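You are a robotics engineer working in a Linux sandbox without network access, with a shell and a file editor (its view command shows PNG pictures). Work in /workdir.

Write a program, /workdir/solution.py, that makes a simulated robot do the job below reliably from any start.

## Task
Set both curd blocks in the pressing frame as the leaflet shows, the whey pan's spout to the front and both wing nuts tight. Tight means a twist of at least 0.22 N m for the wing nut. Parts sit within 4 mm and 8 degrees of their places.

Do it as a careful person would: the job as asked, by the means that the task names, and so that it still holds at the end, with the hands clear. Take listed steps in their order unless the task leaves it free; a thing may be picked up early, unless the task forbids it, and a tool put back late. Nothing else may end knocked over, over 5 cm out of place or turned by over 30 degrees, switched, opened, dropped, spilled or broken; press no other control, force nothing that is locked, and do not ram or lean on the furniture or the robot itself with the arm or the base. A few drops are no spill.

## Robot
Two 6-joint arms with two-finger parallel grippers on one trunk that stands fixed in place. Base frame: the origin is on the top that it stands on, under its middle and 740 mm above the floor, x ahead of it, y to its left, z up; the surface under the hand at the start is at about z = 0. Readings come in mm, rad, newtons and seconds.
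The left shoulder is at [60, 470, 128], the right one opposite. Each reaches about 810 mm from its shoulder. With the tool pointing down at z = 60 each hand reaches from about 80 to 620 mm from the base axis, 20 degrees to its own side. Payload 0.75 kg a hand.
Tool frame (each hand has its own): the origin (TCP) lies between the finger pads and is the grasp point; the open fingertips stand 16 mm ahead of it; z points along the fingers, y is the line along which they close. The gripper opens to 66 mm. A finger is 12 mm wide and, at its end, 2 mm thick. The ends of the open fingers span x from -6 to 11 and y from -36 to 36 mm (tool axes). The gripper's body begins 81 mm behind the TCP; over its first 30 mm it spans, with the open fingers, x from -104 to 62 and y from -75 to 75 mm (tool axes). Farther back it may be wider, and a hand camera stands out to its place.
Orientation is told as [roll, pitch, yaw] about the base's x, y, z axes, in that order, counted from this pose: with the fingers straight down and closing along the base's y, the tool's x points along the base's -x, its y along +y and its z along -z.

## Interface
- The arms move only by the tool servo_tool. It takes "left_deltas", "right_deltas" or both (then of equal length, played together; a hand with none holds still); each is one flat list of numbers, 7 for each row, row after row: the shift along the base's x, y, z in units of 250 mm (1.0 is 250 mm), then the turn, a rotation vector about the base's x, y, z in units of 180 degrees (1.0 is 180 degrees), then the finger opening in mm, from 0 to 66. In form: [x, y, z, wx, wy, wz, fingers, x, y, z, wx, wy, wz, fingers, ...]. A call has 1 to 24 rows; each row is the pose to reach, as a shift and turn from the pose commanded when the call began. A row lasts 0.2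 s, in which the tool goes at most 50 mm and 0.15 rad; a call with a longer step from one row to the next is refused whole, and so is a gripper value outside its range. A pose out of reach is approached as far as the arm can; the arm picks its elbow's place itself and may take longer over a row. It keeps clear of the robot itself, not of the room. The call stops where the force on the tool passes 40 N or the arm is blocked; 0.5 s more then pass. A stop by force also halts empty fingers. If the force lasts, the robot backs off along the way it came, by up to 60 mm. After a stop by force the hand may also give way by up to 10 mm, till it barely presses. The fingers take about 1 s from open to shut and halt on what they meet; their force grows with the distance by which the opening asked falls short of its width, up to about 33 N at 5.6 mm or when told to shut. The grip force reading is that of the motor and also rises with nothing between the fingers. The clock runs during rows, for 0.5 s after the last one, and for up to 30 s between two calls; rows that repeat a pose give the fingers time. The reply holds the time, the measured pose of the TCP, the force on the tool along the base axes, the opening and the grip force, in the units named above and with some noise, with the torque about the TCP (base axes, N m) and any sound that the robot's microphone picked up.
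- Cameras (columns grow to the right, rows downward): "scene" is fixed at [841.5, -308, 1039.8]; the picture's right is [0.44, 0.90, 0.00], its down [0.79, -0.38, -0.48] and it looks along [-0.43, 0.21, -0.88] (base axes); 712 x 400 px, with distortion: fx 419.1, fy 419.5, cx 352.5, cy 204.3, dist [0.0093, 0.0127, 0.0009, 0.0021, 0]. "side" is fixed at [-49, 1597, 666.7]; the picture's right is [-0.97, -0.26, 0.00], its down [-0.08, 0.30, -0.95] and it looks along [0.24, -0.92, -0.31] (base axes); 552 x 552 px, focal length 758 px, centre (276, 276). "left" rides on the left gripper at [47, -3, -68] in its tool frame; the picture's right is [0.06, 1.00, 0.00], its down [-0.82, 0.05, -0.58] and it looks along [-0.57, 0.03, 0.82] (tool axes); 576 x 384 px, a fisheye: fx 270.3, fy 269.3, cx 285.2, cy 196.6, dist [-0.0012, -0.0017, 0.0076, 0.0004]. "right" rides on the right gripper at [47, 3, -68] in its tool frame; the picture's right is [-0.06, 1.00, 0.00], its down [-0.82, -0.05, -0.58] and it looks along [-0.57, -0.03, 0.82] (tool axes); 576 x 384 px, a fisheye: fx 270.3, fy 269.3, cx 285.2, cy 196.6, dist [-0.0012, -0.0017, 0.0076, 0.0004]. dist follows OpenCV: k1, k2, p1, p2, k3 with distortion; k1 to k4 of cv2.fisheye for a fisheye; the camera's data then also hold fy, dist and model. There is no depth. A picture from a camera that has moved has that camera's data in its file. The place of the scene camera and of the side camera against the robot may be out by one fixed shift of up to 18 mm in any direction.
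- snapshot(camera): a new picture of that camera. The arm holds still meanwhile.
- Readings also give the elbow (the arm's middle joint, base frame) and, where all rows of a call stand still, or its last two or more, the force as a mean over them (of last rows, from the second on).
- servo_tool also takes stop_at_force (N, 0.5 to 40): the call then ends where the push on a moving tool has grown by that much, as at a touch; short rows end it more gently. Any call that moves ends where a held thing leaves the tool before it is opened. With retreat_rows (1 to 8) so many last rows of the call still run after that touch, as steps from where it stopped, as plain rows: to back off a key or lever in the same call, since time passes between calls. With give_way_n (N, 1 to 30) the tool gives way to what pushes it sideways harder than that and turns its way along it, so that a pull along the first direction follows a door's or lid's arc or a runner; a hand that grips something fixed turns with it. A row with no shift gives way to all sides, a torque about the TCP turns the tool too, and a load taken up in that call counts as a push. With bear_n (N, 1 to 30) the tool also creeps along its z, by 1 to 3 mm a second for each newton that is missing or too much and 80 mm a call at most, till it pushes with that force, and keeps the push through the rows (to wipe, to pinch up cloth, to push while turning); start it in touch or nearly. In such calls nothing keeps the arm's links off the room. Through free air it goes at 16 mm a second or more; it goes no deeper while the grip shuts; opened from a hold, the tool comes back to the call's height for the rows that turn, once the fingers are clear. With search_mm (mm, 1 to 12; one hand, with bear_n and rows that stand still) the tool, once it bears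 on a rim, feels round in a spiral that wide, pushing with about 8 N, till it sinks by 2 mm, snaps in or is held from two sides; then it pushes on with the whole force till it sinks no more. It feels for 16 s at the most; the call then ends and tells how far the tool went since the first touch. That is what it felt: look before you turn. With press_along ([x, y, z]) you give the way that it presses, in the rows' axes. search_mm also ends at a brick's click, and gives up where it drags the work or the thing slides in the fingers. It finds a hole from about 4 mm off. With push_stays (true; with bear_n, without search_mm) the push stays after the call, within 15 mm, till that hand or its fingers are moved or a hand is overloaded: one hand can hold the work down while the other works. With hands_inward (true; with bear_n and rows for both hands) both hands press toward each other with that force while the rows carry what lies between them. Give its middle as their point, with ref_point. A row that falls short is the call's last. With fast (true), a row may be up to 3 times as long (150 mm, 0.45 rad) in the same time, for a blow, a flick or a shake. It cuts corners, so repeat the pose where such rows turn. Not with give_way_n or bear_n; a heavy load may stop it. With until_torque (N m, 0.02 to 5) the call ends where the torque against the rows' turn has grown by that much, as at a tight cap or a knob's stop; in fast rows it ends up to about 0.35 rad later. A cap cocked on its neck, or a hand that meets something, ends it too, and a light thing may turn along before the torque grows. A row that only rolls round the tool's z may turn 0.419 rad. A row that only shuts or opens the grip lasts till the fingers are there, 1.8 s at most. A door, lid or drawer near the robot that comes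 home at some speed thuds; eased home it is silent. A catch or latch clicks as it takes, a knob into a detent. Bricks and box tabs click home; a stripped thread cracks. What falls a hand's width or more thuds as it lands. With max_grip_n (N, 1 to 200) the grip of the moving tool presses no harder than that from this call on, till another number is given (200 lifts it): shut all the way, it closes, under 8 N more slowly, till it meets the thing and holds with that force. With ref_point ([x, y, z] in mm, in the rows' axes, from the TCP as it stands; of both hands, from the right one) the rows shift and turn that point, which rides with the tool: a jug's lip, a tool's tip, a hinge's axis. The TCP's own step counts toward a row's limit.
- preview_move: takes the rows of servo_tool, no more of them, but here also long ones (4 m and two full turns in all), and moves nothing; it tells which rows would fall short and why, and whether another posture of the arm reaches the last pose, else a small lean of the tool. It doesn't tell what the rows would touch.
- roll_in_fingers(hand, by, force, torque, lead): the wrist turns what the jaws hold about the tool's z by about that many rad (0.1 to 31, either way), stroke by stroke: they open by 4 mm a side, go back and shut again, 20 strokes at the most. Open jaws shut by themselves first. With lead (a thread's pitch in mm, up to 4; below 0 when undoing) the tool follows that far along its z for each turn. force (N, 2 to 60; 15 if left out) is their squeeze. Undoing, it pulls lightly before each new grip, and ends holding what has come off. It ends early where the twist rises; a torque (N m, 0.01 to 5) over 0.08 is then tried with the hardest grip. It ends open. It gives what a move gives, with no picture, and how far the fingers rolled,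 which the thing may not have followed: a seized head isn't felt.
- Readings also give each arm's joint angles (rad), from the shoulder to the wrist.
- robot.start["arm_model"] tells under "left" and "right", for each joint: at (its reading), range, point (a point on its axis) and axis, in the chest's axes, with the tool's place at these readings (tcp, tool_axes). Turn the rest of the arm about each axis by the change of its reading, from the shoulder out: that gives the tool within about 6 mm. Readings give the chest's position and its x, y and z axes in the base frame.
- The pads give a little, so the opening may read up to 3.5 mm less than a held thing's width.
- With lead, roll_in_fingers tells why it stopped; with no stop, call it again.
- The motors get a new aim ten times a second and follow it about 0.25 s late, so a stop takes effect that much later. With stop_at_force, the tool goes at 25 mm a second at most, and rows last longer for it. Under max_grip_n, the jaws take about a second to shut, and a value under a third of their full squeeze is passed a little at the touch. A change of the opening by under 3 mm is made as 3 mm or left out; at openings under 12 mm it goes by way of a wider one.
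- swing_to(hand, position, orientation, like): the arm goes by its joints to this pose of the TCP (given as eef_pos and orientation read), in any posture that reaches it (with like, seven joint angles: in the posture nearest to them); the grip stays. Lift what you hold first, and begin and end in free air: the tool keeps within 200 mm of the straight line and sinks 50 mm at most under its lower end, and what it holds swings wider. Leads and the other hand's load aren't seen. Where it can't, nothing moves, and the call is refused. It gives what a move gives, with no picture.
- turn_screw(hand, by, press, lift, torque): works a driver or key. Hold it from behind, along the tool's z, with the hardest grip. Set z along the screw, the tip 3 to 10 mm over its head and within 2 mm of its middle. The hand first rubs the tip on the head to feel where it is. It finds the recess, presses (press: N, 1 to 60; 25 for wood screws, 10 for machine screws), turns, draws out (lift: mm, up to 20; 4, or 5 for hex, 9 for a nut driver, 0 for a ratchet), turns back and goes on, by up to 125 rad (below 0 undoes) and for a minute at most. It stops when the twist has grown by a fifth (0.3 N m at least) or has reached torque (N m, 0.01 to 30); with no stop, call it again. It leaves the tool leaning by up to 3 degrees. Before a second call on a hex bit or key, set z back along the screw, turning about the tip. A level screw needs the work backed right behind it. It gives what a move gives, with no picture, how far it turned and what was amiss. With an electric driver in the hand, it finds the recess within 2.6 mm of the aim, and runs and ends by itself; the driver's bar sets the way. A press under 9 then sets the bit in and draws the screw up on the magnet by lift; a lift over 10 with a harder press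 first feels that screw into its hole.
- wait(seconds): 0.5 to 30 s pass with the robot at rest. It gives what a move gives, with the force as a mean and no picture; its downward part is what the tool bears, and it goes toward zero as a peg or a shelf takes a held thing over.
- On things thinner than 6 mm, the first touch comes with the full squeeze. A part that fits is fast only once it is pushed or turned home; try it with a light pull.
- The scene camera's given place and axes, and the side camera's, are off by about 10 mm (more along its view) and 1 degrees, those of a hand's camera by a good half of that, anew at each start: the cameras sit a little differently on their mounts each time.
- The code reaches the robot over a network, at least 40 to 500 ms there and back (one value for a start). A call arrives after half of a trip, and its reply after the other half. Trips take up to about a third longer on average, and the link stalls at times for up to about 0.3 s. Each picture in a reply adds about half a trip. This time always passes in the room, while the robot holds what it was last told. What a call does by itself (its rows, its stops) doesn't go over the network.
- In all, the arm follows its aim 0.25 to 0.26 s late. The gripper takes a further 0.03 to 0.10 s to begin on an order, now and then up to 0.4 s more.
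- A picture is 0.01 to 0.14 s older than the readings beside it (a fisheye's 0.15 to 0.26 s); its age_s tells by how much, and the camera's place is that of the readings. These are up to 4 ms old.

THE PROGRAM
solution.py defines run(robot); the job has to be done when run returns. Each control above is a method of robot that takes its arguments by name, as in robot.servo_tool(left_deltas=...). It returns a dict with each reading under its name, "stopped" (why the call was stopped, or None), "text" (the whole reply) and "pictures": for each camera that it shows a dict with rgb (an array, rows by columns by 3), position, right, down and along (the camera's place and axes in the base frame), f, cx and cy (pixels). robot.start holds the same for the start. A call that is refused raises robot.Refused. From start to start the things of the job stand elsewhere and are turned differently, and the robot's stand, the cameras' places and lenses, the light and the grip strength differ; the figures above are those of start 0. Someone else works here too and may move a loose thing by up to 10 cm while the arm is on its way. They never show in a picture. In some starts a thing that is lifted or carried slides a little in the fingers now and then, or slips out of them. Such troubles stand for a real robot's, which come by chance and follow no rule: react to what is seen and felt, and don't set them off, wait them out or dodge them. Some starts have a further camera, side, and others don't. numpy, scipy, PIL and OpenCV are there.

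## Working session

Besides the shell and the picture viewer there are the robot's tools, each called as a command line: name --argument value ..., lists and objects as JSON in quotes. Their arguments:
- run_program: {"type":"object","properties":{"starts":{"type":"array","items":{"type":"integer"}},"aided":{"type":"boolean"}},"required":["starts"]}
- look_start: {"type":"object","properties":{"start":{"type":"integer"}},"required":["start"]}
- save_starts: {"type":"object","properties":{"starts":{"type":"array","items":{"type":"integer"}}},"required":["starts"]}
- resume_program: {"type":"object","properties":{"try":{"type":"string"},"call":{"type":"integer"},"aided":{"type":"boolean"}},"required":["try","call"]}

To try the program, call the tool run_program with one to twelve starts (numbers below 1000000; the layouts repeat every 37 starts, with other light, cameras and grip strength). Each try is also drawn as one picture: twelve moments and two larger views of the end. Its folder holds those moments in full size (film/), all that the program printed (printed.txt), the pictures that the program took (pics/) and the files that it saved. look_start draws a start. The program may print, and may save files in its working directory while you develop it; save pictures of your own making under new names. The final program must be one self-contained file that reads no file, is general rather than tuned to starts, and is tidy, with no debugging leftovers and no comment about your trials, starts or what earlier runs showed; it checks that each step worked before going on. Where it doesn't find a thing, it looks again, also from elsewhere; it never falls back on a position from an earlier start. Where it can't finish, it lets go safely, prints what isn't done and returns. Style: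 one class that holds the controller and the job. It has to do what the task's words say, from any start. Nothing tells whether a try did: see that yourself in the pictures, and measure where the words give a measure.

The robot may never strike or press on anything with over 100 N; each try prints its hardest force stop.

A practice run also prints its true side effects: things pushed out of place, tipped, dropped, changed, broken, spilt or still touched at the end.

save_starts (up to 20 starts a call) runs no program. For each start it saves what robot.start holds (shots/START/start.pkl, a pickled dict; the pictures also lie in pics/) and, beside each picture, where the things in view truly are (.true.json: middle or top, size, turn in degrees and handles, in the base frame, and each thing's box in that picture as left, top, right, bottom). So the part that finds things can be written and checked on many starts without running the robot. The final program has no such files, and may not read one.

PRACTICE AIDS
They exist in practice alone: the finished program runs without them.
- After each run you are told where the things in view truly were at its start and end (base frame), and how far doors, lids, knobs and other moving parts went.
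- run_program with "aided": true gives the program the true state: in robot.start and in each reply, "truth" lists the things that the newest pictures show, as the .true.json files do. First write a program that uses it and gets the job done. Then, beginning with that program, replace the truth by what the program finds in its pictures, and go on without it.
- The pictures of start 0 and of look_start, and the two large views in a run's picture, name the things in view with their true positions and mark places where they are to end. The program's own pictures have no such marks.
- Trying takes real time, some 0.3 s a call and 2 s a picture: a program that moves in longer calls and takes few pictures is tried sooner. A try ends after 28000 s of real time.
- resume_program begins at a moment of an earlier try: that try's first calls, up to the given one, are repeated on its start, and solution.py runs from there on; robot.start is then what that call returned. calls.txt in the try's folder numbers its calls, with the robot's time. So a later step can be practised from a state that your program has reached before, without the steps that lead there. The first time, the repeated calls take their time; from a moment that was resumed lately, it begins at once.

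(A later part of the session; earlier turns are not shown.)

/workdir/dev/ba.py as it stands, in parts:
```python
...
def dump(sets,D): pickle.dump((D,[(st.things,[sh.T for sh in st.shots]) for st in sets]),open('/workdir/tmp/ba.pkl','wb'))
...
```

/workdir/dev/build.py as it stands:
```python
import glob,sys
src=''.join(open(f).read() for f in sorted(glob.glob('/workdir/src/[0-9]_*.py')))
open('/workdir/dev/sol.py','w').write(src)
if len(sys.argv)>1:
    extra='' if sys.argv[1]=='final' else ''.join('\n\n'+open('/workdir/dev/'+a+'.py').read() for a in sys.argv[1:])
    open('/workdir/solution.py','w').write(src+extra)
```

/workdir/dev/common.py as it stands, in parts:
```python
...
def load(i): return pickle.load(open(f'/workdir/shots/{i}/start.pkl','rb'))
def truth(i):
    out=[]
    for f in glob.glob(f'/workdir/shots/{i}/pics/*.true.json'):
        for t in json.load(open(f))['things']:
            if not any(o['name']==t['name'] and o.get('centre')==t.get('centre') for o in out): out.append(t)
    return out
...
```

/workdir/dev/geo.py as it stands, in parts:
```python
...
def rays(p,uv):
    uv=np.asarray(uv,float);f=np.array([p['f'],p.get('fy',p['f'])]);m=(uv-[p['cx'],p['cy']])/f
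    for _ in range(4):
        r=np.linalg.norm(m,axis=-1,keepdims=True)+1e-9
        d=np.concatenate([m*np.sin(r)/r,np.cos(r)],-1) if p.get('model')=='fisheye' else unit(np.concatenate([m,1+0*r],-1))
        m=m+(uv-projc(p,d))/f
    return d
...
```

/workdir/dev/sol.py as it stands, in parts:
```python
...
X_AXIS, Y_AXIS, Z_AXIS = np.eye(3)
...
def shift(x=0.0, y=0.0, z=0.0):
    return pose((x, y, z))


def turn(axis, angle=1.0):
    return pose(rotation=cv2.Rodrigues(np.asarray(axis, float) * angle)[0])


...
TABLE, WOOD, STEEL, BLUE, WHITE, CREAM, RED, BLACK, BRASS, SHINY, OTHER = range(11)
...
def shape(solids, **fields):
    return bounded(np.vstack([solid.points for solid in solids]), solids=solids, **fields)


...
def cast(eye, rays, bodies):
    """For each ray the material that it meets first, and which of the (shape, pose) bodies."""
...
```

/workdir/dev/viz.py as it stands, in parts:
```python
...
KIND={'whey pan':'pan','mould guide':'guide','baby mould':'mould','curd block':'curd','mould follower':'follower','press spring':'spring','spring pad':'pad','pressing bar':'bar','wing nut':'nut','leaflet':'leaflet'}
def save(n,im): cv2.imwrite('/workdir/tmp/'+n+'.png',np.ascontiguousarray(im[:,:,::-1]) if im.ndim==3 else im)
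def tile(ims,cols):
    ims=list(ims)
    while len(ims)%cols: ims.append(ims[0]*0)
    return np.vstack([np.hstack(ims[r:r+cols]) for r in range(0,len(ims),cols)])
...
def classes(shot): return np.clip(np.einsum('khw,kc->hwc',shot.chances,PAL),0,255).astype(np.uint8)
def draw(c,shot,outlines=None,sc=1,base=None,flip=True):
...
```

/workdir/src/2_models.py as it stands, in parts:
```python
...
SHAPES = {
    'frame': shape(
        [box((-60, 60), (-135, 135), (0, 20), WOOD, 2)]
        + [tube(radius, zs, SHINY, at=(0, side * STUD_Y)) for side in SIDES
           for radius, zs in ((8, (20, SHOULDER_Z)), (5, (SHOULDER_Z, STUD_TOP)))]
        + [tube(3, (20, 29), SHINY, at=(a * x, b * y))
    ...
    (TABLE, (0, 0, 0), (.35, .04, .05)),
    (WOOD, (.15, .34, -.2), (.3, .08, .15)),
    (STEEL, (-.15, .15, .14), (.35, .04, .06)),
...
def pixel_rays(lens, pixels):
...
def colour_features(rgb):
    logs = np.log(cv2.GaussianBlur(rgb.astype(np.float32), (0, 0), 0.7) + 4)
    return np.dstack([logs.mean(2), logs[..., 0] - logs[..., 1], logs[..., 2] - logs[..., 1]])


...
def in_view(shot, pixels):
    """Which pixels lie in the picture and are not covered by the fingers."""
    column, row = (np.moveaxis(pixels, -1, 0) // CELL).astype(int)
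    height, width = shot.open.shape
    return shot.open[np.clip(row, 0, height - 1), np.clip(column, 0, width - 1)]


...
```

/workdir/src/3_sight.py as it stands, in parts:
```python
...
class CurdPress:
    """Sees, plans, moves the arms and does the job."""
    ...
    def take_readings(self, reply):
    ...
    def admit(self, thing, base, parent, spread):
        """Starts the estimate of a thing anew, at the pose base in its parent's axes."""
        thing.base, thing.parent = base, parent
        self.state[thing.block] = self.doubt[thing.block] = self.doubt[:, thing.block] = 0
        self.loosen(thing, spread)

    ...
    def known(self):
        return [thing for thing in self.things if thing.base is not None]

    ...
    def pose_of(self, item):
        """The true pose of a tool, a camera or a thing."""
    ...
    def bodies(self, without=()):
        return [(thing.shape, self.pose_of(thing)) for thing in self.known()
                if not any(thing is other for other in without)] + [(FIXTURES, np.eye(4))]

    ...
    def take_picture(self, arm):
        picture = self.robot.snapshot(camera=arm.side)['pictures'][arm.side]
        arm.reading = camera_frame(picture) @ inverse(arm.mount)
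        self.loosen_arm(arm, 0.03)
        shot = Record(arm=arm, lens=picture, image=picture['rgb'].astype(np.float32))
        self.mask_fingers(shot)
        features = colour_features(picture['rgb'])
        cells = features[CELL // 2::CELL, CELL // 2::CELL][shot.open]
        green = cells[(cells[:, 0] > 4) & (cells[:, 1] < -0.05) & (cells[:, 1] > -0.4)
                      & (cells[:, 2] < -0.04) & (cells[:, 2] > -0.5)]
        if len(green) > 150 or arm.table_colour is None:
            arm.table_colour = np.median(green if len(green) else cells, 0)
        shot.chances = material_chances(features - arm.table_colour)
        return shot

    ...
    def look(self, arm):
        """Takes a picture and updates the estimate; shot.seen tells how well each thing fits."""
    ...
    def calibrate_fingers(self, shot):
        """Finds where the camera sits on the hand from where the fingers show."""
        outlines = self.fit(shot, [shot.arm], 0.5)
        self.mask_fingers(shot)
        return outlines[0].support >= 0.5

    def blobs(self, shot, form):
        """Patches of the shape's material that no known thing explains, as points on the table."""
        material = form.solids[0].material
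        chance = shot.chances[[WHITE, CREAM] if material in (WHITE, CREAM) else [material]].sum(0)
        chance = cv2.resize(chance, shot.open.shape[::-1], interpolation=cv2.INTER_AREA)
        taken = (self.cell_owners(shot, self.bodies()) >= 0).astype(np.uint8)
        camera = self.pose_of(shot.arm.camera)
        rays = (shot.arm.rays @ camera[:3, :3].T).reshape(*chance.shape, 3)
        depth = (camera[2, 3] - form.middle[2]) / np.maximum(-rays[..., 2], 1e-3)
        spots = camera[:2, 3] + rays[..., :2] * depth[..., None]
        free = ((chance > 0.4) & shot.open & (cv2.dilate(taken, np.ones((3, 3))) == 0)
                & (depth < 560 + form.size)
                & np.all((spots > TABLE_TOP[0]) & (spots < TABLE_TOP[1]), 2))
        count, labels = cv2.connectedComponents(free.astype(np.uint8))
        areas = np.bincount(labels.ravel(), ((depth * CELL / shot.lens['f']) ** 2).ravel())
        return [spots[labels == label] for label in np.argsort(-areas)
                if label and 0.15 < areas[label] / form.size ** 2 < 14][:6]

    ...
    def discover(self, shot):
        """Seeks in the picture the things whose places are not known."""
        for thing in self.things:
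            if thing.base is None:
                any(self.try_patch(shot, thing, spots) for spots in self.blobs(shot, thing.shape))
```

run_program --starts '[2,3,6,7,8,9,10]'

```text
start 2: the program ran to its end; ended at 77 s after 44 calls; force stops 0; side effects: none; picture: runs/012_start2/film.png
truly, at the start (base frame, mm): whey pan middle [293.0, 230.0, 9.0], turned -90.0 degrees; mould guide middle [493.0, 210.0, 15.0], turned -89.0 degrees; baby mould middle [419.0, -386.0, 33.0], turned 77.0 degrees; curd block middle [314.0, -284.0, 23.0], turned -94.0 degrees; mould follower middle [196.0, -30.0, 18.0], turned 157.0 degrees; press spring middle [295.0, -194.0, 20.0], turned 129.0 degrees; spring pad middle [193.0, 325.0, 9.0], turned -119.0 degrees; baby mould middle [500.0, -477.0, 33.0], turned 152.0 degrees; curd block middle [438.0, -295.0, 23.0], turned -100.0 degrees; mould follower middle [405.0, -567.0, 18.0], turned -85.0 degrees; press spring middle [205.0, -434.0, 20.0], turned 109.0 degrees; spring pad middle [275.0, 4.0, 9.0], turned 85.0 degrees; pressing bar middle [481.0, 386.0, 9.0], turned -170.0 degrees; wing nut middle [171.0, -199.0, 13.0], turned -108.0 degrees; wing nut middle [237.0, -271.0, 13.0], turned -43.0 degrees; leaflet middle [630.0, -119.0, 133.0], turned -80.0 degrees
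truly, at the end (base frame, mm): whey pan middle [293.0, 230.0, 9.0], turned -90.0 degrees; mould guide middle [493.0, 210.0, 15.0], turned -89.0 degrees; baby mould middle [419.0, -386.0, 33.0], turned 77.0 degrees; curd block middle [314.0, -284.0, 23.0], turned -94.0 degrees; mould follower middle [196.0, -30.0, 18.0], turned 157.0 degrees; press spring middle [295.0, -194.0, 20.0], turned 129.0 degrees; spring pad middle [193.0, 325.0, 9.0], turned -119.0 degrees; baby mould middle [500.0, -477.0, 33.0], turned 152.0 degrees; curd block middle [438.0, -295.0, 23.0], turned -100.0 degrees; mould follower middle [405.0, -567.0, 18.0], turned -85.0 degrees; press spring middle [205.0, -434.0, 20.0], turned 109.0 degrees; spring pad middle [275.0, 4.0, 9.0], turned 85.0 degrees; pressing bar middle [481.0, 386.0, 9.0], turned -170.0 degrees; wing nut middle [171.0, -199.0, 13.0], turned -108.0 degrees; wing nut middle [237.0, -271.0, 13.0], turned -43.0 degrees

start 3: the program ran to its end; ended at 96 s after 44 calls; force stops 0; side effects: none; picture: runs/012_start3/film.png
truly, at the start (base frame, mm): whey pan middle [296.0, 330.0, 9.0], turned -88.0 degrees; mould guide middle [420.0, 353.0, 15.0], turned -96.0 degrees; baby mould middle [577.0, -303.0, 33.0], turned -125.0 degrees; curd block middle [534.0, -45.0, 23.0], turned -97.0 degrees; mould follower middle [143.0, 17.0, 18.0], turned 113.0 degrees; press spring middle [292.0, -40.0, 20.0], turned -175.0 degrees; spring pad middle [67.0, 299.0, 9.0], turned -68.0 degrees; baby mould middle [343.0, -185.0, 33.0], turned 179.0 degrees; curd block middle [449.0, -275.0, 23.0], turned -110.0 degrees; mould follower middle [173.0, -307.0, 18.0], turned 145.0 degrees; press spring middle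 [381.0, -384.0, 20.0], turned 165.0 degrees; spring pad middle [355.0, 585.0, 9.0], turned -72.0 degrees; pressing bar middle [527.0, 242.0, 9.0], turned -99.0 degrees; wing nut middle [204.0, -138.0, 13.0], turned -117.0 degrees; wing nut middle [269.0, -171.0, 13.0], turned -114.0 degrees
truly, at the end (base frame, mm): whey pan middle [296.0, 330.0, 9.0], turned -88.0 degrees; mould guide middle [420.0, 353.0, 15.0], turned -96.0 degrees; baby mould middle [577.0, -303.0, 33.0], turned -125.0 degrees; curd block middle [534.0, -45.0, 23.0], turned -97.0 degrees; mould follower middle [143.0, 17.0, 18.0], turned 113.0 degrees; press spring middle [292.0, -40.0, 20.0], turned -175.0 degrees; spring pad middle [67.0, 299.0, 9.0], turned -68.0 degrees; baby mould middle [343.0, -185.0, 33.0], turned 179.0 degrees; curd block middle [449.0, -275.0, 23.0], turned -110.0 degrees; mould follower middle [173.0, -307.0, 18.0], turned 145.0 degrees; press spring middle [381.0, -384.0, 20.0], turned 165.0 degrees; spring pad middle [355.0, 585.0, 9.0], turned -72.0 degrees; pressing bar middle [527.0, 242.0, 9.0], turned -99.0 degrees; wing nut middle [204.0, -138.0, 13.0], turned -117.0 degrees; wing nut middle [269.0, -171.0, 13.0], turned -114.0 degrees

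start 6: the program ran to its end; ended at 84 s after 44 calls; force stops 0; side effects: none; picture: runs/012_start6/film.png
truly, at the start (base frame, mm): whey pan middle [263.0, 233.0, 9.0], turned -103.0 degrees; mould guide middle [492.0, -102.0, 15.0], turned 63.0 degrees; baby mould middle [343.0, -263.0, 33.0], turned 11.0 degrees; curd block middle [452.0, -251.0, 23.0], turned -64.0 degrees; mould follower middle [560.0, -339.0, 18.0], turned 105.0 degrees; press spring middle [223.0, -127.0, 20.0], turned 146.0 degrees; spring pad middle [264.0, 79.0, 9.0], turned 82.0 degrees; baby mould middle [428.0, -447.0, 33.0], turned -87.0 degrees; curd block middle [451.0, -346.0, 23.0], turned 161.0 degrees; mould follower middle [245.0, -432.0, 18.0], turned -161.0 degrees; press spring middle [669.0, -325.0, 20.0], turned 118.0 degrees; spring pad middle [530.0, 241.0, 9.0], turned 95.0 degrees; pressing bar middle [361.0, 435.0, 9.0], turned -1.0 degrees; wing nut middle [161.0, -134.0, 13.0], turned -128.0 degrees; wing nut middle [143.0, -302.0, 13.0], turned -70.0 degrees
truly, at the end (base frame, mm): whey pan middle [263.0, 233.0, 9.0], turned -103.0 degrees; mould guide middle [492.0, -102.0, 15.0], turned 63.0 degrees; baby mould middle [343.0, -263.0, 33.0], turned 11.0 degrees; curd block middle [452.0, -251.0, 23.0], turned -64.0 degrees; mould follower middle [560.0, -339.0, 18.0], turned 105.0 degrees; press spring middle [223.0, -127.0, 20.0], turned 146.0 degrees; spring pad middle [264.0, 79.0, 9.0], turned 82.0 degrees; baby mould middle [428.0, -447.0, 33.0], turned -87.0 degrees; curd block middle [451.0, -346.0, 23.0], turned 161.0 degrees; mould follower middle [245.0, -432.0, 18.0], turned -161.0 degrees; press spring middle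 [669.0, -325.0, 20.0], turned 118.0 degrees; spring pad middle [530.0, 241.0, 9.0], turned 95.0 degrees; pressing bar middle [361.0, 435.0, 9.0], turned -1.0 degrees; wing nut middle [161.0, -134.0, 13.0], turned -128.0 degrees; wing nut middle [143.0, -302.0, 13.0], turned -70.0 degrees

start 7: the program ran to its end; ended at 90 s after 44 calls; force stops 0; side effects: none; picture: runs/012_start7/film.png
truly, at the start (base frame, mm): whey pan middle [165.0, 218.0, 9.0], turned -108.0 degrees; mould guide middle [480.0, 265.0, 15.0], turned -83.0 degrees; baby mould middle [473.0, -523.0, 33.0], turned -3.0 degrees; curd block middle [460.0, -246.0, 23.0], turned 106.0 degrees; mould follower middle [127.0, -21.0, 18.0], turned 119.0 degrees; press spring middle [270.0, -450.0, 20.0], turned 77.0 degrees; spring pad middle [365.0, 310.0, 9.0], turned 26.0 degrees; baby mould middle [491.0, -433.0, 33.0], turned -25.0 degrees; curd block middle [518.0, -342.0, 23.0], turned 168.0 degrees; mould follower middle [280.0, -234.0, 18.0], turned -3.0 degrees; press spring middle [465.0, -180.0, 20.0], turned 35.0 degrees; spring pad middle [407.0, 409.0, 9.0], turned -32.0 degrees; pressing bar middle [471.0, 23.0, 9.0], turned -87.0 degrees; wing nut middle [192.0, -228.0, 13.0], turned -87.0 degrees; wing nut middle [259.0, -388.0, 13.0], turned -82.0 degrees
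truly, at the end (base frame, mm): whey pan middle [165.0, 218.0, 9.0], turned -108.0 degrees; mould guide middle [480.0, 265.0, 15.0], turned -83.0 degrees; baby mould middle [473.0, -523.0, 33.0], turned -3.0 degrees; curd block middle [460.0, -246.0, 23.0], turned 106.0 degrees; mould follower middle [127.0, -21.0, 18.0], turned 119.0 degrees; press spring middle [270.0, -450.0, 20.0], turned 77.0 degrees; spring pad middle [365.0, 310.0, 9.0], turned 26.0 degrees; baby mould middle [491.0, -433.0, 33.0], turned -25.0 degrees; curd block middle [518.0, -342.0, 23.0], turned 168.0 degrees; mould follower middle [280.0, -234.0, 18.0], turned -3.0 degrees; press spring middle [465.0, -180.0, 20.0], turned 35.0 degrees; spring pad middle [407.0, 409.0, 9.0], turned -32.0 degrees; pressing bar middle [471.0, 23.0, 9.0], turned -87.0 degrees; wing nut middle [192.0, -228.0, 13.0], turned -87.0 degrees; wing nut middle [259.0, -388.0, 13.0], turned -82.0 degrees

start 8: the program ran to its end; ended at 75 s after 44 calls; force stops 0; side effects: none; picture: runs/012_start8/film.png
truly, at the start (base frame, mm): whey pan middle [212.0, 287.0, 9.0], turned -52.0 degrees; mould guide middle [420.0, 349.0, 15.0], turned -97.0 degrees; baby mould middle [468.0, 6.0, 33.0], turned -178.0 degrees; curd block middle [427.0, -181.0, 23.0], turned -62.0 degrees; mould follower middle [163.0, -102.0, 18.0], turned -3.0 degrees; press spring middle [116.0, -326.0, 20.0], turned 48.0 degrees; spring pad middle [200.0, 451.0, 9.0], turned -32.0 degrees; baby mould middle [372.0, -374.0, 33.0], turned 115.0 degrees; curd block middle [419.0, -282.0, 23.0], turned 93.0 degrees; mould follower middle [663.0, -254.0, 18.0], turned 36.0 degrees; press spring middle [277.0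, -67.0, 20.0], turned -154.0 degrees; spring pad middle [392.0, 532.0, 9.0], turned -75.0 degrees; pressing bar middle [540.0, 337.0, 9.0], turned 90.0 degrees; wing nut middle [326.0, -173.0, 13.0], turned 150.0 degrees; wing nut middle [356.0, -256.0, 13.0], turned -81.0 degrees
truly, at the end (base frame, mm): whey pan middle [212.0, 287.0, 9.0], turned -52.0 degrees; mould guide middle [420.0, 349.0, 15.0], turned -97.0 degrees; baby mould middle [468.0, 6.0, 33.0], turned -178.0 degrees; curd block middle [427.0, -181.0, 23.0], turned -62.0 degrees; mould follower middle [163.0, -102.0, 18.0], turned -3.0 degrees; press spring middle [116.0, -326.0, 20.0], turned 48.0 degrees; spring pad middle [200.0, 451.0, 9.0], turned -32.0 degrees; baby mould middle [372.0, -374.0, 33.0], turned 115.0 degrees; curd block middle [419.0, -282.0, 23.0], turned 93.0 degrees; mould follower middle [663.0, -254.0, 18.0], turned 36.0 degrees; press spring middle [277.0, -67.0, 20.0], turned -154.0 degrees; spring pad middle [392.0, 532.0, 9.0], turned -75.0 degrees; pressing bar middle [540.0, 337.0, 9.0], turned 90.0 degrees; wing nut middle [326.0, -173.0, 13.0], turned 150.0 degrees; wing nut middle [356.0, -256.0, 13.0], turned -81.0 degrees

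start 9: the program ran to its end; ended at 79 s after 44 calls; force stops 0; side effects: none; picture: runs/012_start9/film.png
truly, at the start (base frame, mm): whey pan middle [152.0, 153.0, 9.0], turned -117.0 degrees; mould guide middle [321.0, 204.0, 15.0], turned -91.0 degrees; baby mould middle [176.0, -183.0, 33.0], turned -48.0 degrees; curd block middle [352.0, -296.0, 23.0], turned -122.0 degrees; mould follower middle [80.0, -313.0, 18.0], turned -13.0 degrees; press spring middle [240.0, -453.0, 20.0], turned -78.0 degrees; spring pad middle [151.0, 376.0, 9.0], turned -97.0 degrees; baby mould middle [388.0, -83.0, 33.0], turned -146.0 degrees; curd block middle [339.0, -378.0, 23.0], turned -92.0 degrees; mould follower middle [384.0, -487.0, 18.0], turned -53.0 degrees; press spring middle [440.0, -345.0, 20.0], turned -135.0 degrees; spring pad middle [475.0, 156.0, 9.0], turned -172.0 degrees; pressing bar middle [411.0, 137.0, 9.0], turned -89.0 degrees; wing nut middle [175.0, -327.0, 13.0], turned -117.0 degrees; wing nut middle [276.0, -346.0, 13.0], turned 112.0 degrees; leaflet middle [584.0, -90.0, 133.0], turned -90.0 degrees
truly, at the end (base frame, mm): whey pan middle [152.0, 153.0, 9.0], turned -117.0 degrees; mould guide middle [321.0, 204.0, 15.0], turned -91.0 degrees; baby mould middle [176.0, -183.0, 33.0], turned -48.0 degrees; curd block middle [352.0, -296.0, 23.0], turned -122.0 degrees; mould follower middle [80.0, -313.0, 18.0], turned -13.0 degrees; press spring middle [240.0, -453.0, 20.0], turned -78.0 degrees; spring pad middle [151.0, 376.0, 9.0], turned -97.0 degrees; baby mould middle [388.0, -83.0, 33.0], turned -146.0 degrees; curd block middle [339.0, -378.0, 23.0], turned -92.0 degrees; mould follower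 middle [384.0, -487.0, 18.0], turned -53.0 degrees; press spring middle [440.0, -345.0, 20.0], turned -135.0 degrees; spring pad middle [475.0, 156.0, 9.0], turned -172.0 degrees; pressing bar middle [411.0, 137.0, 9.0], turned -89.0 degrees; wing nut middle [175.0, -327.0, 13.0], turned -117.0 degrees; wing nut middle [276.0, -346.0, 13.0], turned 112.0 degrees

start 10: the program ran to its end; ended at 79 s after 44 calls; force stops 0; side effects: none; picture: runs/012_start10/film.png
truly, at the start (base frame, mm): whey pan middle [283.0, 262.0, 9.0], turned -88.0 degrees; mould guide middle [419.0, 198.0, 15.0], turned -79.0 degrees; baby mould middle [482.0, -236.0, 33.0], turned -17.0 degrees; curd block middle [479.0, -146.0, 23.0], turned 0.0 degrees; mould follower middle [467.0, -31.0, 18.0], turned 7.0 degrees; press spring middle [246.0, -204.0, 20.0], turned -1.0 degrees; spring pad middle [441.0, 345.0, 9.0], turned 135.0 degrees; baby mould middle [588.0, -362.0, 33.0], turned 24.0 degrees; curd block middle [449.0, -395.0, 23.0], turned -107.0 degrees; mould follower middle [129.0, -78.0, 18.0], turned -69.0 degrees; press spring middle [186.0, -490.0, 20.0], turned -56.0 degrees; spring pad middle [99.0, 272.0, 9.0], turned -103.0 degrees; pressing bar middle [534.0, 243.0, 9.0], turned 95.0 degrees; wing nut middle [379.0, -238.0, 13.0], turned -125.0 degrees; wing nut middle [160.0, -227.0, 13.0], turned -61.0 degrees
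truly, at the end (base frame, mm): whey pan middle [283.0, 262.0, 9.0], turned -88.0 degrees; mould guide middle [419.0, 198.0, 15.0], turned -79.0 degrees; baby mould middle [482.0, -236.0, 33.0], turned -17.0 degrees; curd block middle [479.0, -146.0, 23.0], turned 0.0 degrees; mould follower middle [467.0, -31.0, 18.0], turned 7.0 degrees; press spring middle [246.0, -204.0, 20.0], turned -1.0 degrees; spring pad middle [441.0, 345.0, 9.0], turned 135.0 degrees; baby mould middle [588.0, -362.0, 33.0], turned 24.0 degrees; curd block middle [449.0, -395.0, 23.0], turned -107.0 degrees; mould follower middle [129.0, -78.0, 18.0], turned -69.0 degrees; press spring middle [186.0, -490.0, 20.0], turned -56.0 degrees; spring pad middle [99.0, 272.0, 9.0], turned -103.0 degrees; pressing bar middle [534.0, 243.0, 9.0], turned 95.0 degrees; wing nut middle [379.0, -238.0, 13.0], turned -125.0 degrees; wing nut middle [160.0, -227.0, 13.0], turned -61.0 degrees
```

```bash
cd /workdir/dev; cat >> viz.py <<'E'
def readlog(run):
    log=pickle.load(open(f'/workdir/runs/{run}/log.pkl','rb'))
    return log
def unpack(rep):
    rep=dict(rep)
    if rep.get('pictures'): rep['pictures']={c:({**p,'rgb':cv2.imdecode(p['rgb'],1)} if 'rgb' in p and p['rgb'].ndim<3 else p) for c,p in rep['pictures'].items()}
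    return rep
class Fake:
    class Refused(Exception): pass
    def __init__(s,start): s.start=start
    def snapshot(s,camera): return s.rep
def true_pose(t):
    k=KIND[t['name']];T=shift(*t['centre'][:2],t['foot_top_z'][0])@turn(Z_AXIS,np.radians(t['yaw']+90))
    return k,T@shift(17) if k=='pan' else T
SURV=['011_start1']+['012_start%d'%i for i in(2,3,6,7,8,9,10)]
E
cat > lab.py <<'E'
from viz import *
import common,sol,glob
out=[];ims=[]
def label(c,sh,tag):
    H,W=sh.image.shape[:2];uv=np.stack(np.mgrid[:H:2,:W:2][::-1],-1).astype(float);C=c.pose_of(sh.arm.camera);rays=pixel_rays(sh.lens,uv).reshape(-1,3)@C[:3,:3].T
    mat,own=[a.reshape(uv.shape[:2]) for a in cast(C[:3,3],rays,c.bodies())]
    good=np.array([id(t) in sh.seen and sh.seen[id(t)].support>(.55 if t.kind in('frame','pan','bar','leaflet') else .7) for t in c.known()]+[False,False])
    g=good[own];near=cv2.dilate(g.astype(np.uint8),np.ones((13,13)))>0
    P=(C[:3,3]+rays*(C[2,3]/np.maximum(-rays[:,2],1e-3))[:,None])[:,:2].reshape(uv.shape)
    ok=(g|(near&(own<0)&(P[...,0]>0)&(P[...,0]<720)&(np.abs(P[...,1])<590)))&in_view(sh,uv)
    key=(mat+20*(own+1)).astype(np.float32);ok&=cv2.dilate(key,np.ones((3,3)))==cv2.erode(key,np.ones((3,3)))
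    F=colour_features(sh.lens['rgb'])[::2,::2];kinds=np.array([list(SHAPES).index(t.kind) for t in c.known()]+[-1,-1])
    out.append((tag,sh.arm.table_colour,F[ok].astype(np.float16),mat[ok].astype(np.int8),kinds[own][ok].astype(np.int8)))
    dark=~cv2.dilate(sh.open.astype(np.uint8),np.ones((5,5))).astype(bool)&sh.arm.lit
def setup(start,st):
    r=Fake(start);c=CurdPress(r)
    for t in common.truth(st):
        k,T=true_pose(t);th=[x for x in c.things if x.kind==k and x.base is None][0];c.admit(th,T,None,(.5,.5,.1,.002,.002,.01) if k!='leaflet' else (8,8,.1,.002,.002,.02))
    return r,c
for run in SURV+list(range(37)):
    if isinstance(run,str): st=int(run.split('start')[1]);log=readlog(run);r,c=setup(unpack(log[0][2]),st)
    else: st=run;r,c=setup(common.load(st),st);log=[0]+[('snapshot',{'camera':h},r.start) for h in('left','right')]
    n={'left':0,'right':0}
    for name,kw,rep in log[1:]:
        if name!='snapshot': c.take_readings(rep);continue
        r.rep=unpack(rep);arm=c.arms[kw['camera']=='right']
        if n[arm.side]<2: sh=c.take_picture(arm);f=c.calibrate_fingers(sh)
        n[arm.side]+=1
        sh=c.look(arm);c.discover(sh);label(c,sh,(run,arm.side))
        if run==SURV[0]: ims+=[draw(c,sh)]
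    if isinstance(run,str): print(run,[t.kind for t in c.things if t.base is None],c.pose_of(c.frame)[:2,3] if c.frame.base is not None else None,[np.degrees(c.state[a.offset]).round(1) for a in c.arms],flush=True)
pickle.dump(out,open('/workdir/tmp/lab.pkl','wb'));save('a',tile(ims[:4]+ims[5:6]+ims[10:14],3))
E
sed -i 's/    (WOOD, (.15, .34, -.2), (.3, .08, .15)),/    (WOOD, (.15, .34, -.2), (.3, .08, .15)),\n    (WOOD, (.45, .24, -.12), (.15, .06, .08)),/' ../src/2_models.py; python build.py; time python lab.py
```

```text
011_start1 ['leaflet'] [369.701 -38.816] [array([-0.3,  0.6, -0.6,  1.8,  1.2, -0.5]), array([-0.5,  0.4, -0.4,  0.3,  1. , -5.5])]
012_start2 [] [369.258 -39.134] [array([ 0.8,  1.1, -1.4,  0.3,  2.6,  1.3]), array([-0.4,  0.4, -0.4, -0.6,  1.5, -2.5])]
012_start3 ['frame', 'leaflet'] None [array([ 1.4, -0.3, -0.1, -3.7, -0.2, -0.4]), array([-0.7, -0.7,  0.7,  2.5, -0.9,  0.8])]
012_start6 ['leaflet'] [370.856 -40.052] [array([ 1.9, -1. ,  0.3, -4.6, -1. , -1.5]), array([ 0.6, -0.4,  0.4,  0.3, -1.7, -1.2])]
012_start7 ['leaflet'] [369.97 -40.65] [array([ 0.9, -0.3, -0.1, -2.1,  0.2,  0.8]), array([ 1.5,  0.6, -0.5, -3.4,  0.2, -1.3])]
012_start8 ['frame', 'leaflet'] None [array([ 0.9,  0.6, -0.8, -1. ,  1.2,  2.6]), array([ 0.5, -0. , -0. , -1.1, -0. , -0.6])]
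012_start9 ['frame'] None [array([ 0.5,  0.3, -0.8,  0.2,  0.7,  0.4]), array([-1. ,  0.1, -0.2,  1.1,  1.3,  2.3])]
012_start10 ['frame', 'leaflet'] None [array([ 0.3,  0.9, -0.9,  0.4,  1.9,  4.8]), array([-0.2, -0.8,  0.8,  2.2, -2.2, -0.7])]
real	1m43.109s
user	3m18.138s
sys	0m5.478s
```

View /workdir/tmp/a.png

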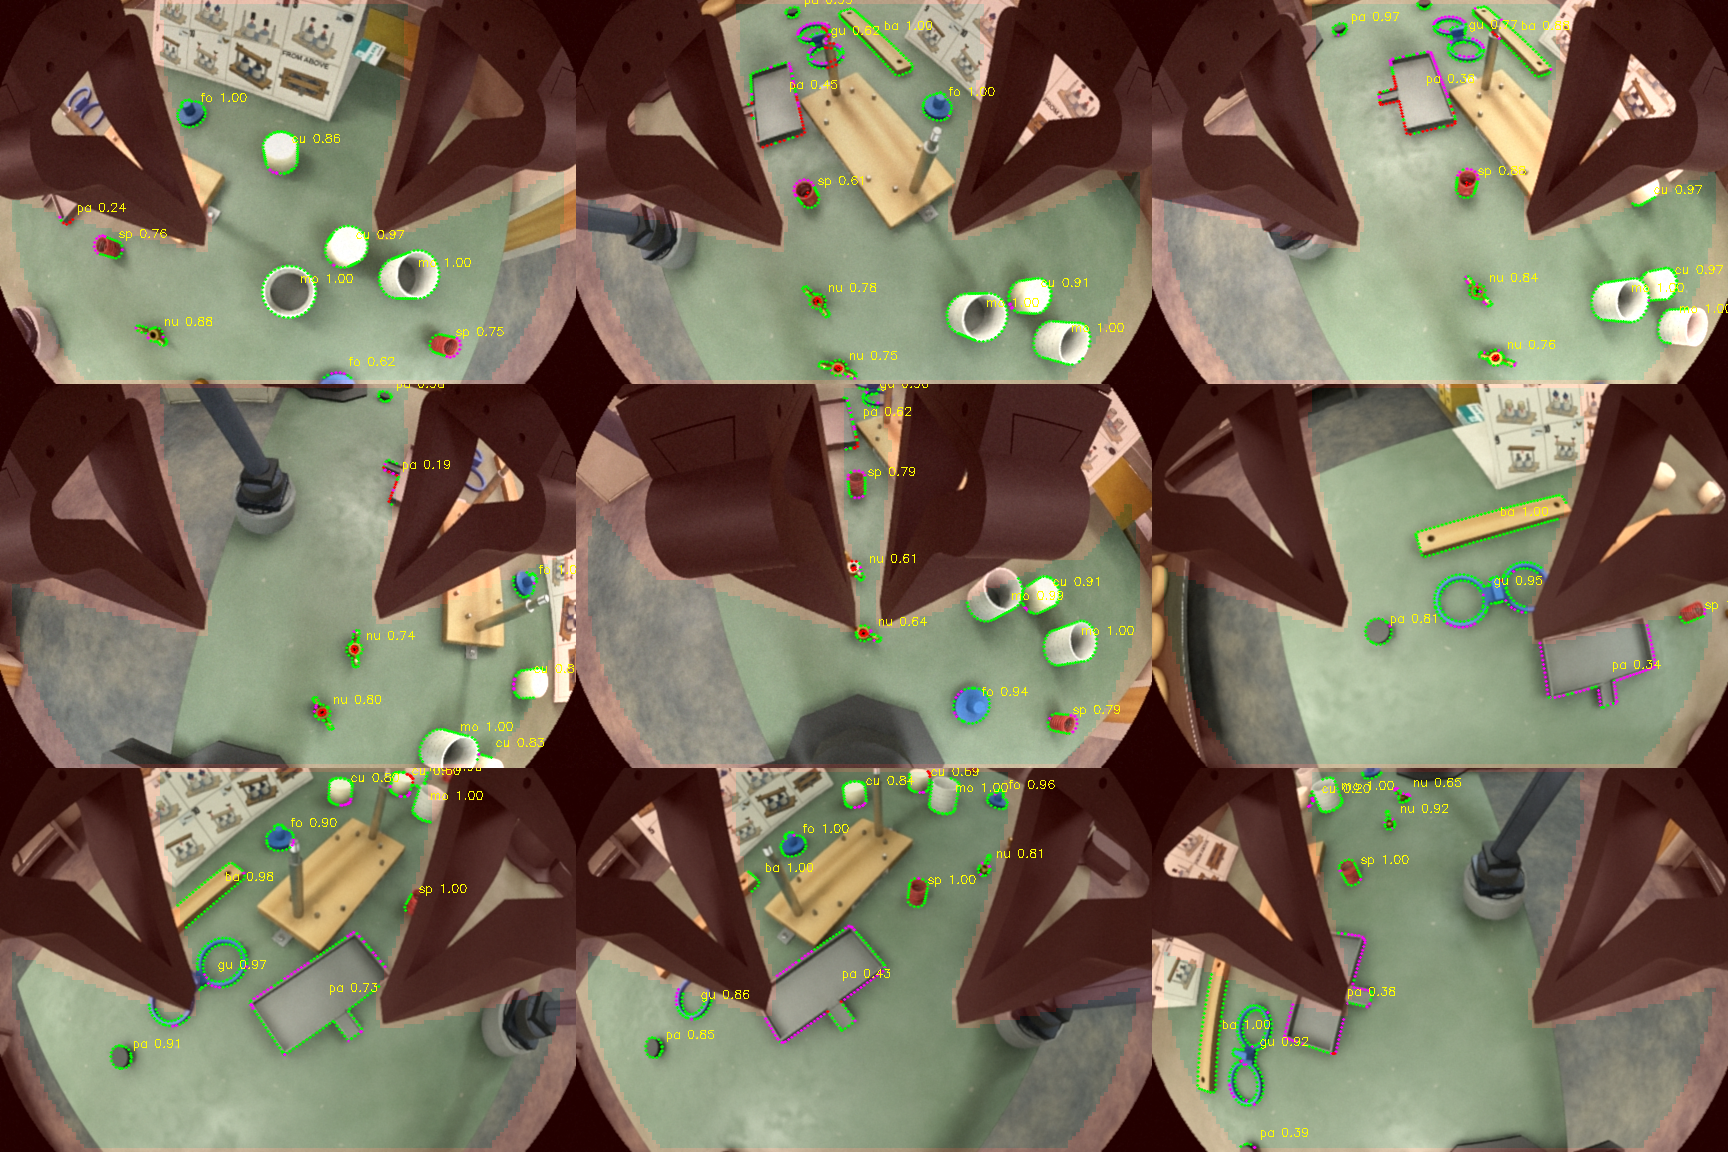

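```bash
cd /workdir/dev; sed -i 's/depth = (camera\[2, 3\] - form.middle\[2\])/depth = (camera[2, 3] - form.solids[0].middle[2])/' ../src/3_sight.py; python build.py; export OPENBLAS_NUM_THREADS=1; time python lab.py; cat > t9.py <<'E'
from viz import *
ims=[]
for run,n,(x,y) in(('011_start1',10,(360,190)),('011_start1',11,(220,140)),('011_start1',2,(170,20))):
    log=readlog(run);reps=[r for k,_,r in log if k=='snapshot'];p=list(unpack(reps[n])['pictures'].values())[0]
    c=CurdPress(Fake(unpack(log[0][2])));c.robot.rep={'pictures':{'left':p}};sh=c.take_picture(c.arms[0])
    for im in(p['rgb'],classes(sh)): ims.append(cv2.resize(im[::-1,::-1][y:y+150,x:x+180],None,fx=3,fy=3,interpolation=cv2.INTER_CUBIC))
save('a',tile(ims[::2]+ims[1::2],3))
E
python t9.py
```

```text
011_start1 ['leaflet'] [369.578 -40.131] [array([-0.3,  0.6, -0.6,  1.8,  1.2, -0.5]), array([-0.5,  0.4, -0.4,  0.3,  1. , -5.5])]
012_start2 [] [369.263 -39.116] [array([ 0.8,  1.1, -1.4,  0.3,  2.6,  1.3]), array([-0.4,  0.4, -0.4, -0.6,  1.5, -2.5])]
012_start3 ['leaflet'] [370.479  57.932] [array([ 1.4, -0.3, -0.1, -3.7, -0.2, -0.4]), array([-0.7, -0.7,  0.7,  2.5, -0.9,  0.8])]
012_start6 ['leaflet'] [370.853 -40.058] [array([ 1.9, -1. ,  0.3, -4.6, -1. , -1.5]), array([ 0.6, -0.4,  0.4,  0.3, -1.7, -1.2])]
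012_start7 ['leaflet'] [369.971 -40.647] [array([ 0.9, -0.3, -0.1, -2.1,  0.2,  0.8]), array([ 1.5,  0.6, -0.5, -3.4,  0.2, -1.3])]
012_start8 ['leaflet'] [369.928  59.934] [array([ 0.9,  0.6, -0.8, -1. ,  1.2,  2.6]), array([ 0.5, -0. , -0. , -1.1, -0. , -0.6])]
012_start9 ['frame'] None [array([ 0.5,  0.3, -0.8,  0.2,  0.7,  0.4]), array([-1. ,  0.1, -0.2,  1.1,  1.3,  2.3])]
012_start10 ['leaflet'] [370.027 -39.514] [array([ 0.2,  0.9, -0.9,  0.5,  1.9,  4.8]), array([-0.2, -0.8,  0.8,  2.2, -2.2, -0.7])]
real	1m59.253s
user	1m52.535s
sys	0m5.799s
```

View /workdir/tmp/a.png

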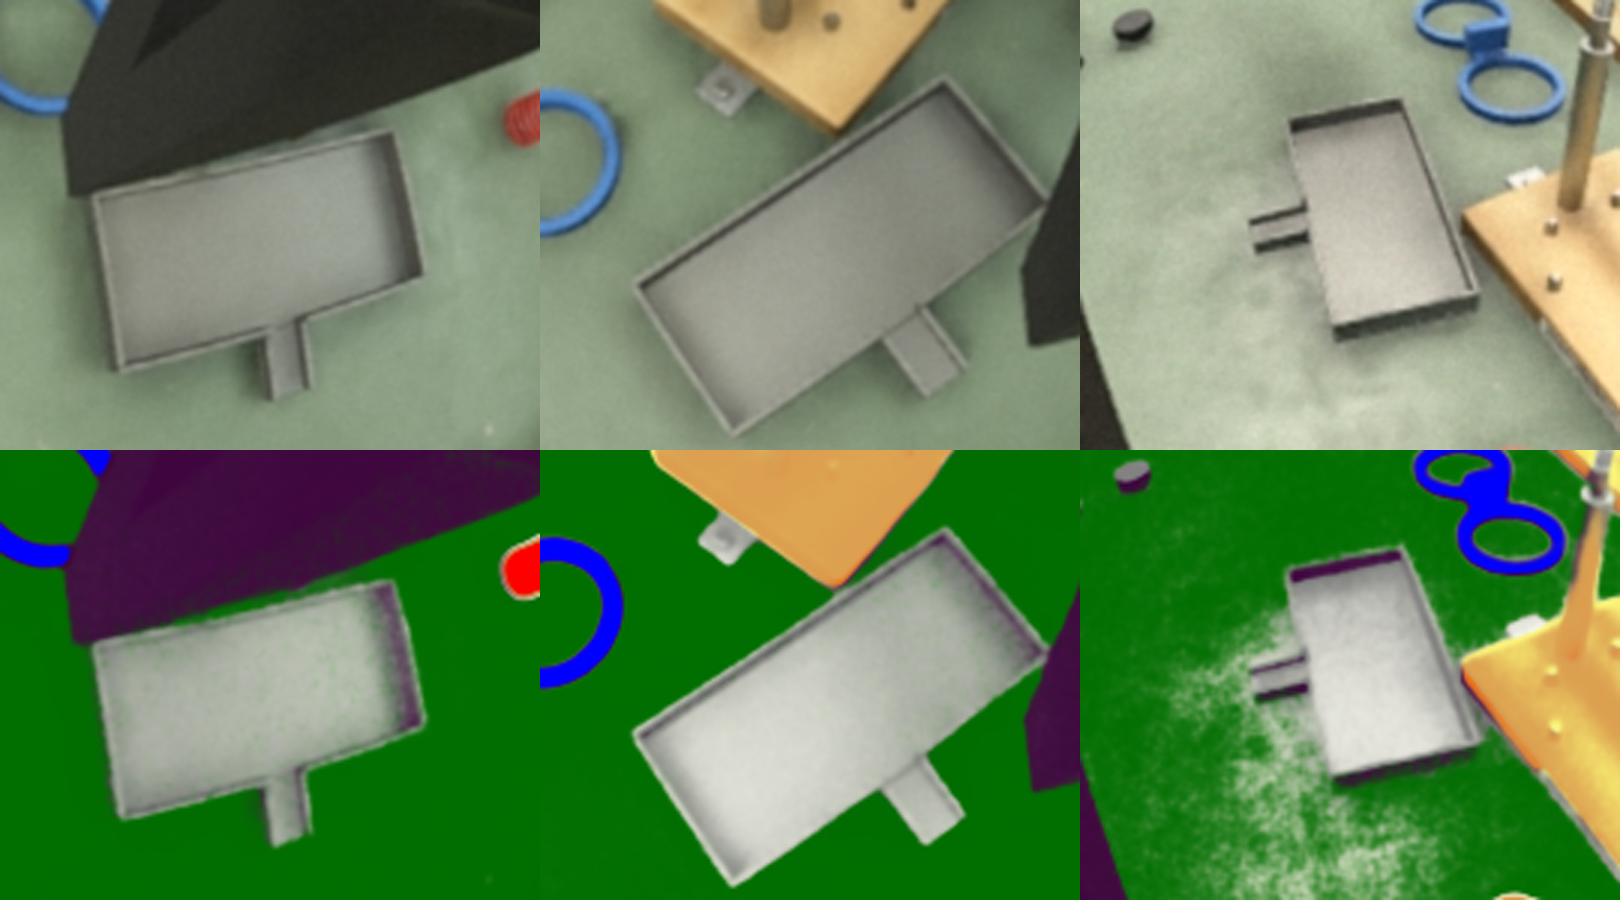

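```bash
cd /workdir/dev; export OPENBLAS_NUM_THREADS=1; cat > gmm.py <<'E'
from viz import *
import glob
D=sum([pickle.load(open(f,'rb')) for f in glob.glob('/workdir/tmp/lab*.pkl')],[]);rng=np.random.default_rng(0)
names='TABLE WOOD STEEL BLUE WHITE CREAM RED BLACK BRASS'.split();K=[3,3,3,2,2,2,2,2,2]
print(np.percentile([d[1] for d in D],[0,5,50,95,100],axis=0).round(2).tolist())
X={};out=[]
for m,nm in enumerate(names):
    L=[]
    for tag,tc,F,mat,kind in D:
        f=F[(mat==m)&(kind!=1)].astype(np.float32)-tc
        if len(f)>5: L.append(f[rng.integers(len(f),size=min(len(f),150)*(1 if isinstance(tag[0],str) else 3))])
    x=X[m]=np.vstack(L);k=K[m];o=np.argsort(x[:,0]);mu=np.array([np.median(x[p],0) for p in np.array_split(o,k)]);sd=np.tile(x.std(0),(k,1));w=np.ones(k)/k
    for it in range(60):
        sq=(((x[:,None]-mu)/sd)**2).sum(2);l=w/sd.prod(1)*(1+sq/5)**-4;r=l/(l.sum(1,keepdims=True)+.3);u=r*8/(5+sq)
        mu=(u.T@x)/u.sum(0)[:,None];sd=np.sqrt(np.einsum('nk,nkd->kd',u,(x[:,None]-mu)**2)/r.sum(0)[:,None]+np.array([.06,.012,.015])**2);w=r.sum(0)/r.sum()
    for j in range(k): out.append('    (%s, %.2f, (%.2f, %.2f, %.2f), (%.2f, %.3f, %.3f)),'%(nm,w[j],*mu[j],*sd[j]))
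    print(nm,len(x))
print('\n'.join(out));open('/workdir/tmp/colours.txt','w').write('\n'.join(out))
E
python gmm.py
```

```text
[[4.6, -0.2, -0.32], [4.75, -0.14, -0.24], [4.97, -0.1, -0.2], [5.16, -0.07, -0.15], [5.35, -0.06, -0.09]]
TABLE 57300
WOOD 38126
STEEL 13153
BLUE 40976
WHITE 34540
CREAM 33900
RED 16256
BLACK 14367
BRASS 4499
    (TABLE, 0.22, (-0.24, -0.02, -0.03), (0.16, 0.021, 0.025)),
    (TABLE, 0.56, (-0.07, -0.00, -0.00), (0.12, 0.020, 0.025)),
    (TABLE, 0.23, (0.11, 0.03, 0.03), (0.13, 0.023, 0.024)),
    (WOOD, 0.13, (-0.66, 0.33, -0.35), (0.19, 0.027, 0.045)),
    (WOOD, 0.49, (0.16, 0.29, -0.20), (0.15, 0.027, 0.038)),
    (WOOD, 0.39, (0.30, 0.23, -0.13), (0.12, 0.053, 0.039)),
    (STEEL, 0.04, (-0.71, 0.08, 0.07), (0.16, 0.029, 0.033)),
    (STEEL, 0.50, (-0.00, 0.09, 0.11), (0.19, 0.017, 0.019)),
    (STEEL, 0.46, (0.19, 0.11, 0.12), (0.13, 0.019, 0.020)),
    (BLUE, 0.61, (-0.34, -0.39, 0.62), (0.22, 0.065, 0.039)),
    (BLUE, 0.39, (-0.07, -0.23, 0.52), (0.18, 0.067, 0.045)),
    (WHITE, 0.17, (-0.38, 0.11, 0.08), (0.28, 0.021, 0.026)),
    (WHITE, 0.83, (0.27, 0.11, 0.10), (0.17, 0.021, 0.029)),
    (CREAM, 0.41, (0.23, 0.14, -0.04), (0.21, 0.022, 0.031)),
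    (CREAM, 0.59, (0.56, 0.11, 0.11), (0.13, 0.024, 0.063)),
    (RED, 0.76, (-0.60, 0.97, 0.04), (0.19, 0.085, 0.030)),
    (RED, 0.24, (-0.46, 0.75, 0.06), (0.16, 0.138, 0.033)),
    (BLACK, 0.09, (-0.95, 0.08, 0.11), (0.19, 0.024, 0.032)),
    (BLACK, 0.91, (-0.35, 0.12, 0.14), (0.26, 0.020, 0.022)),
    (BRASS, 0.50, (-0.97, 0.28, -0.99), (0.27, 0.050, 0.197)),
    (BRASS, 0.50, (-0.24, 0.23, -0.53), (0.27, 0.054, 0.199)),
```

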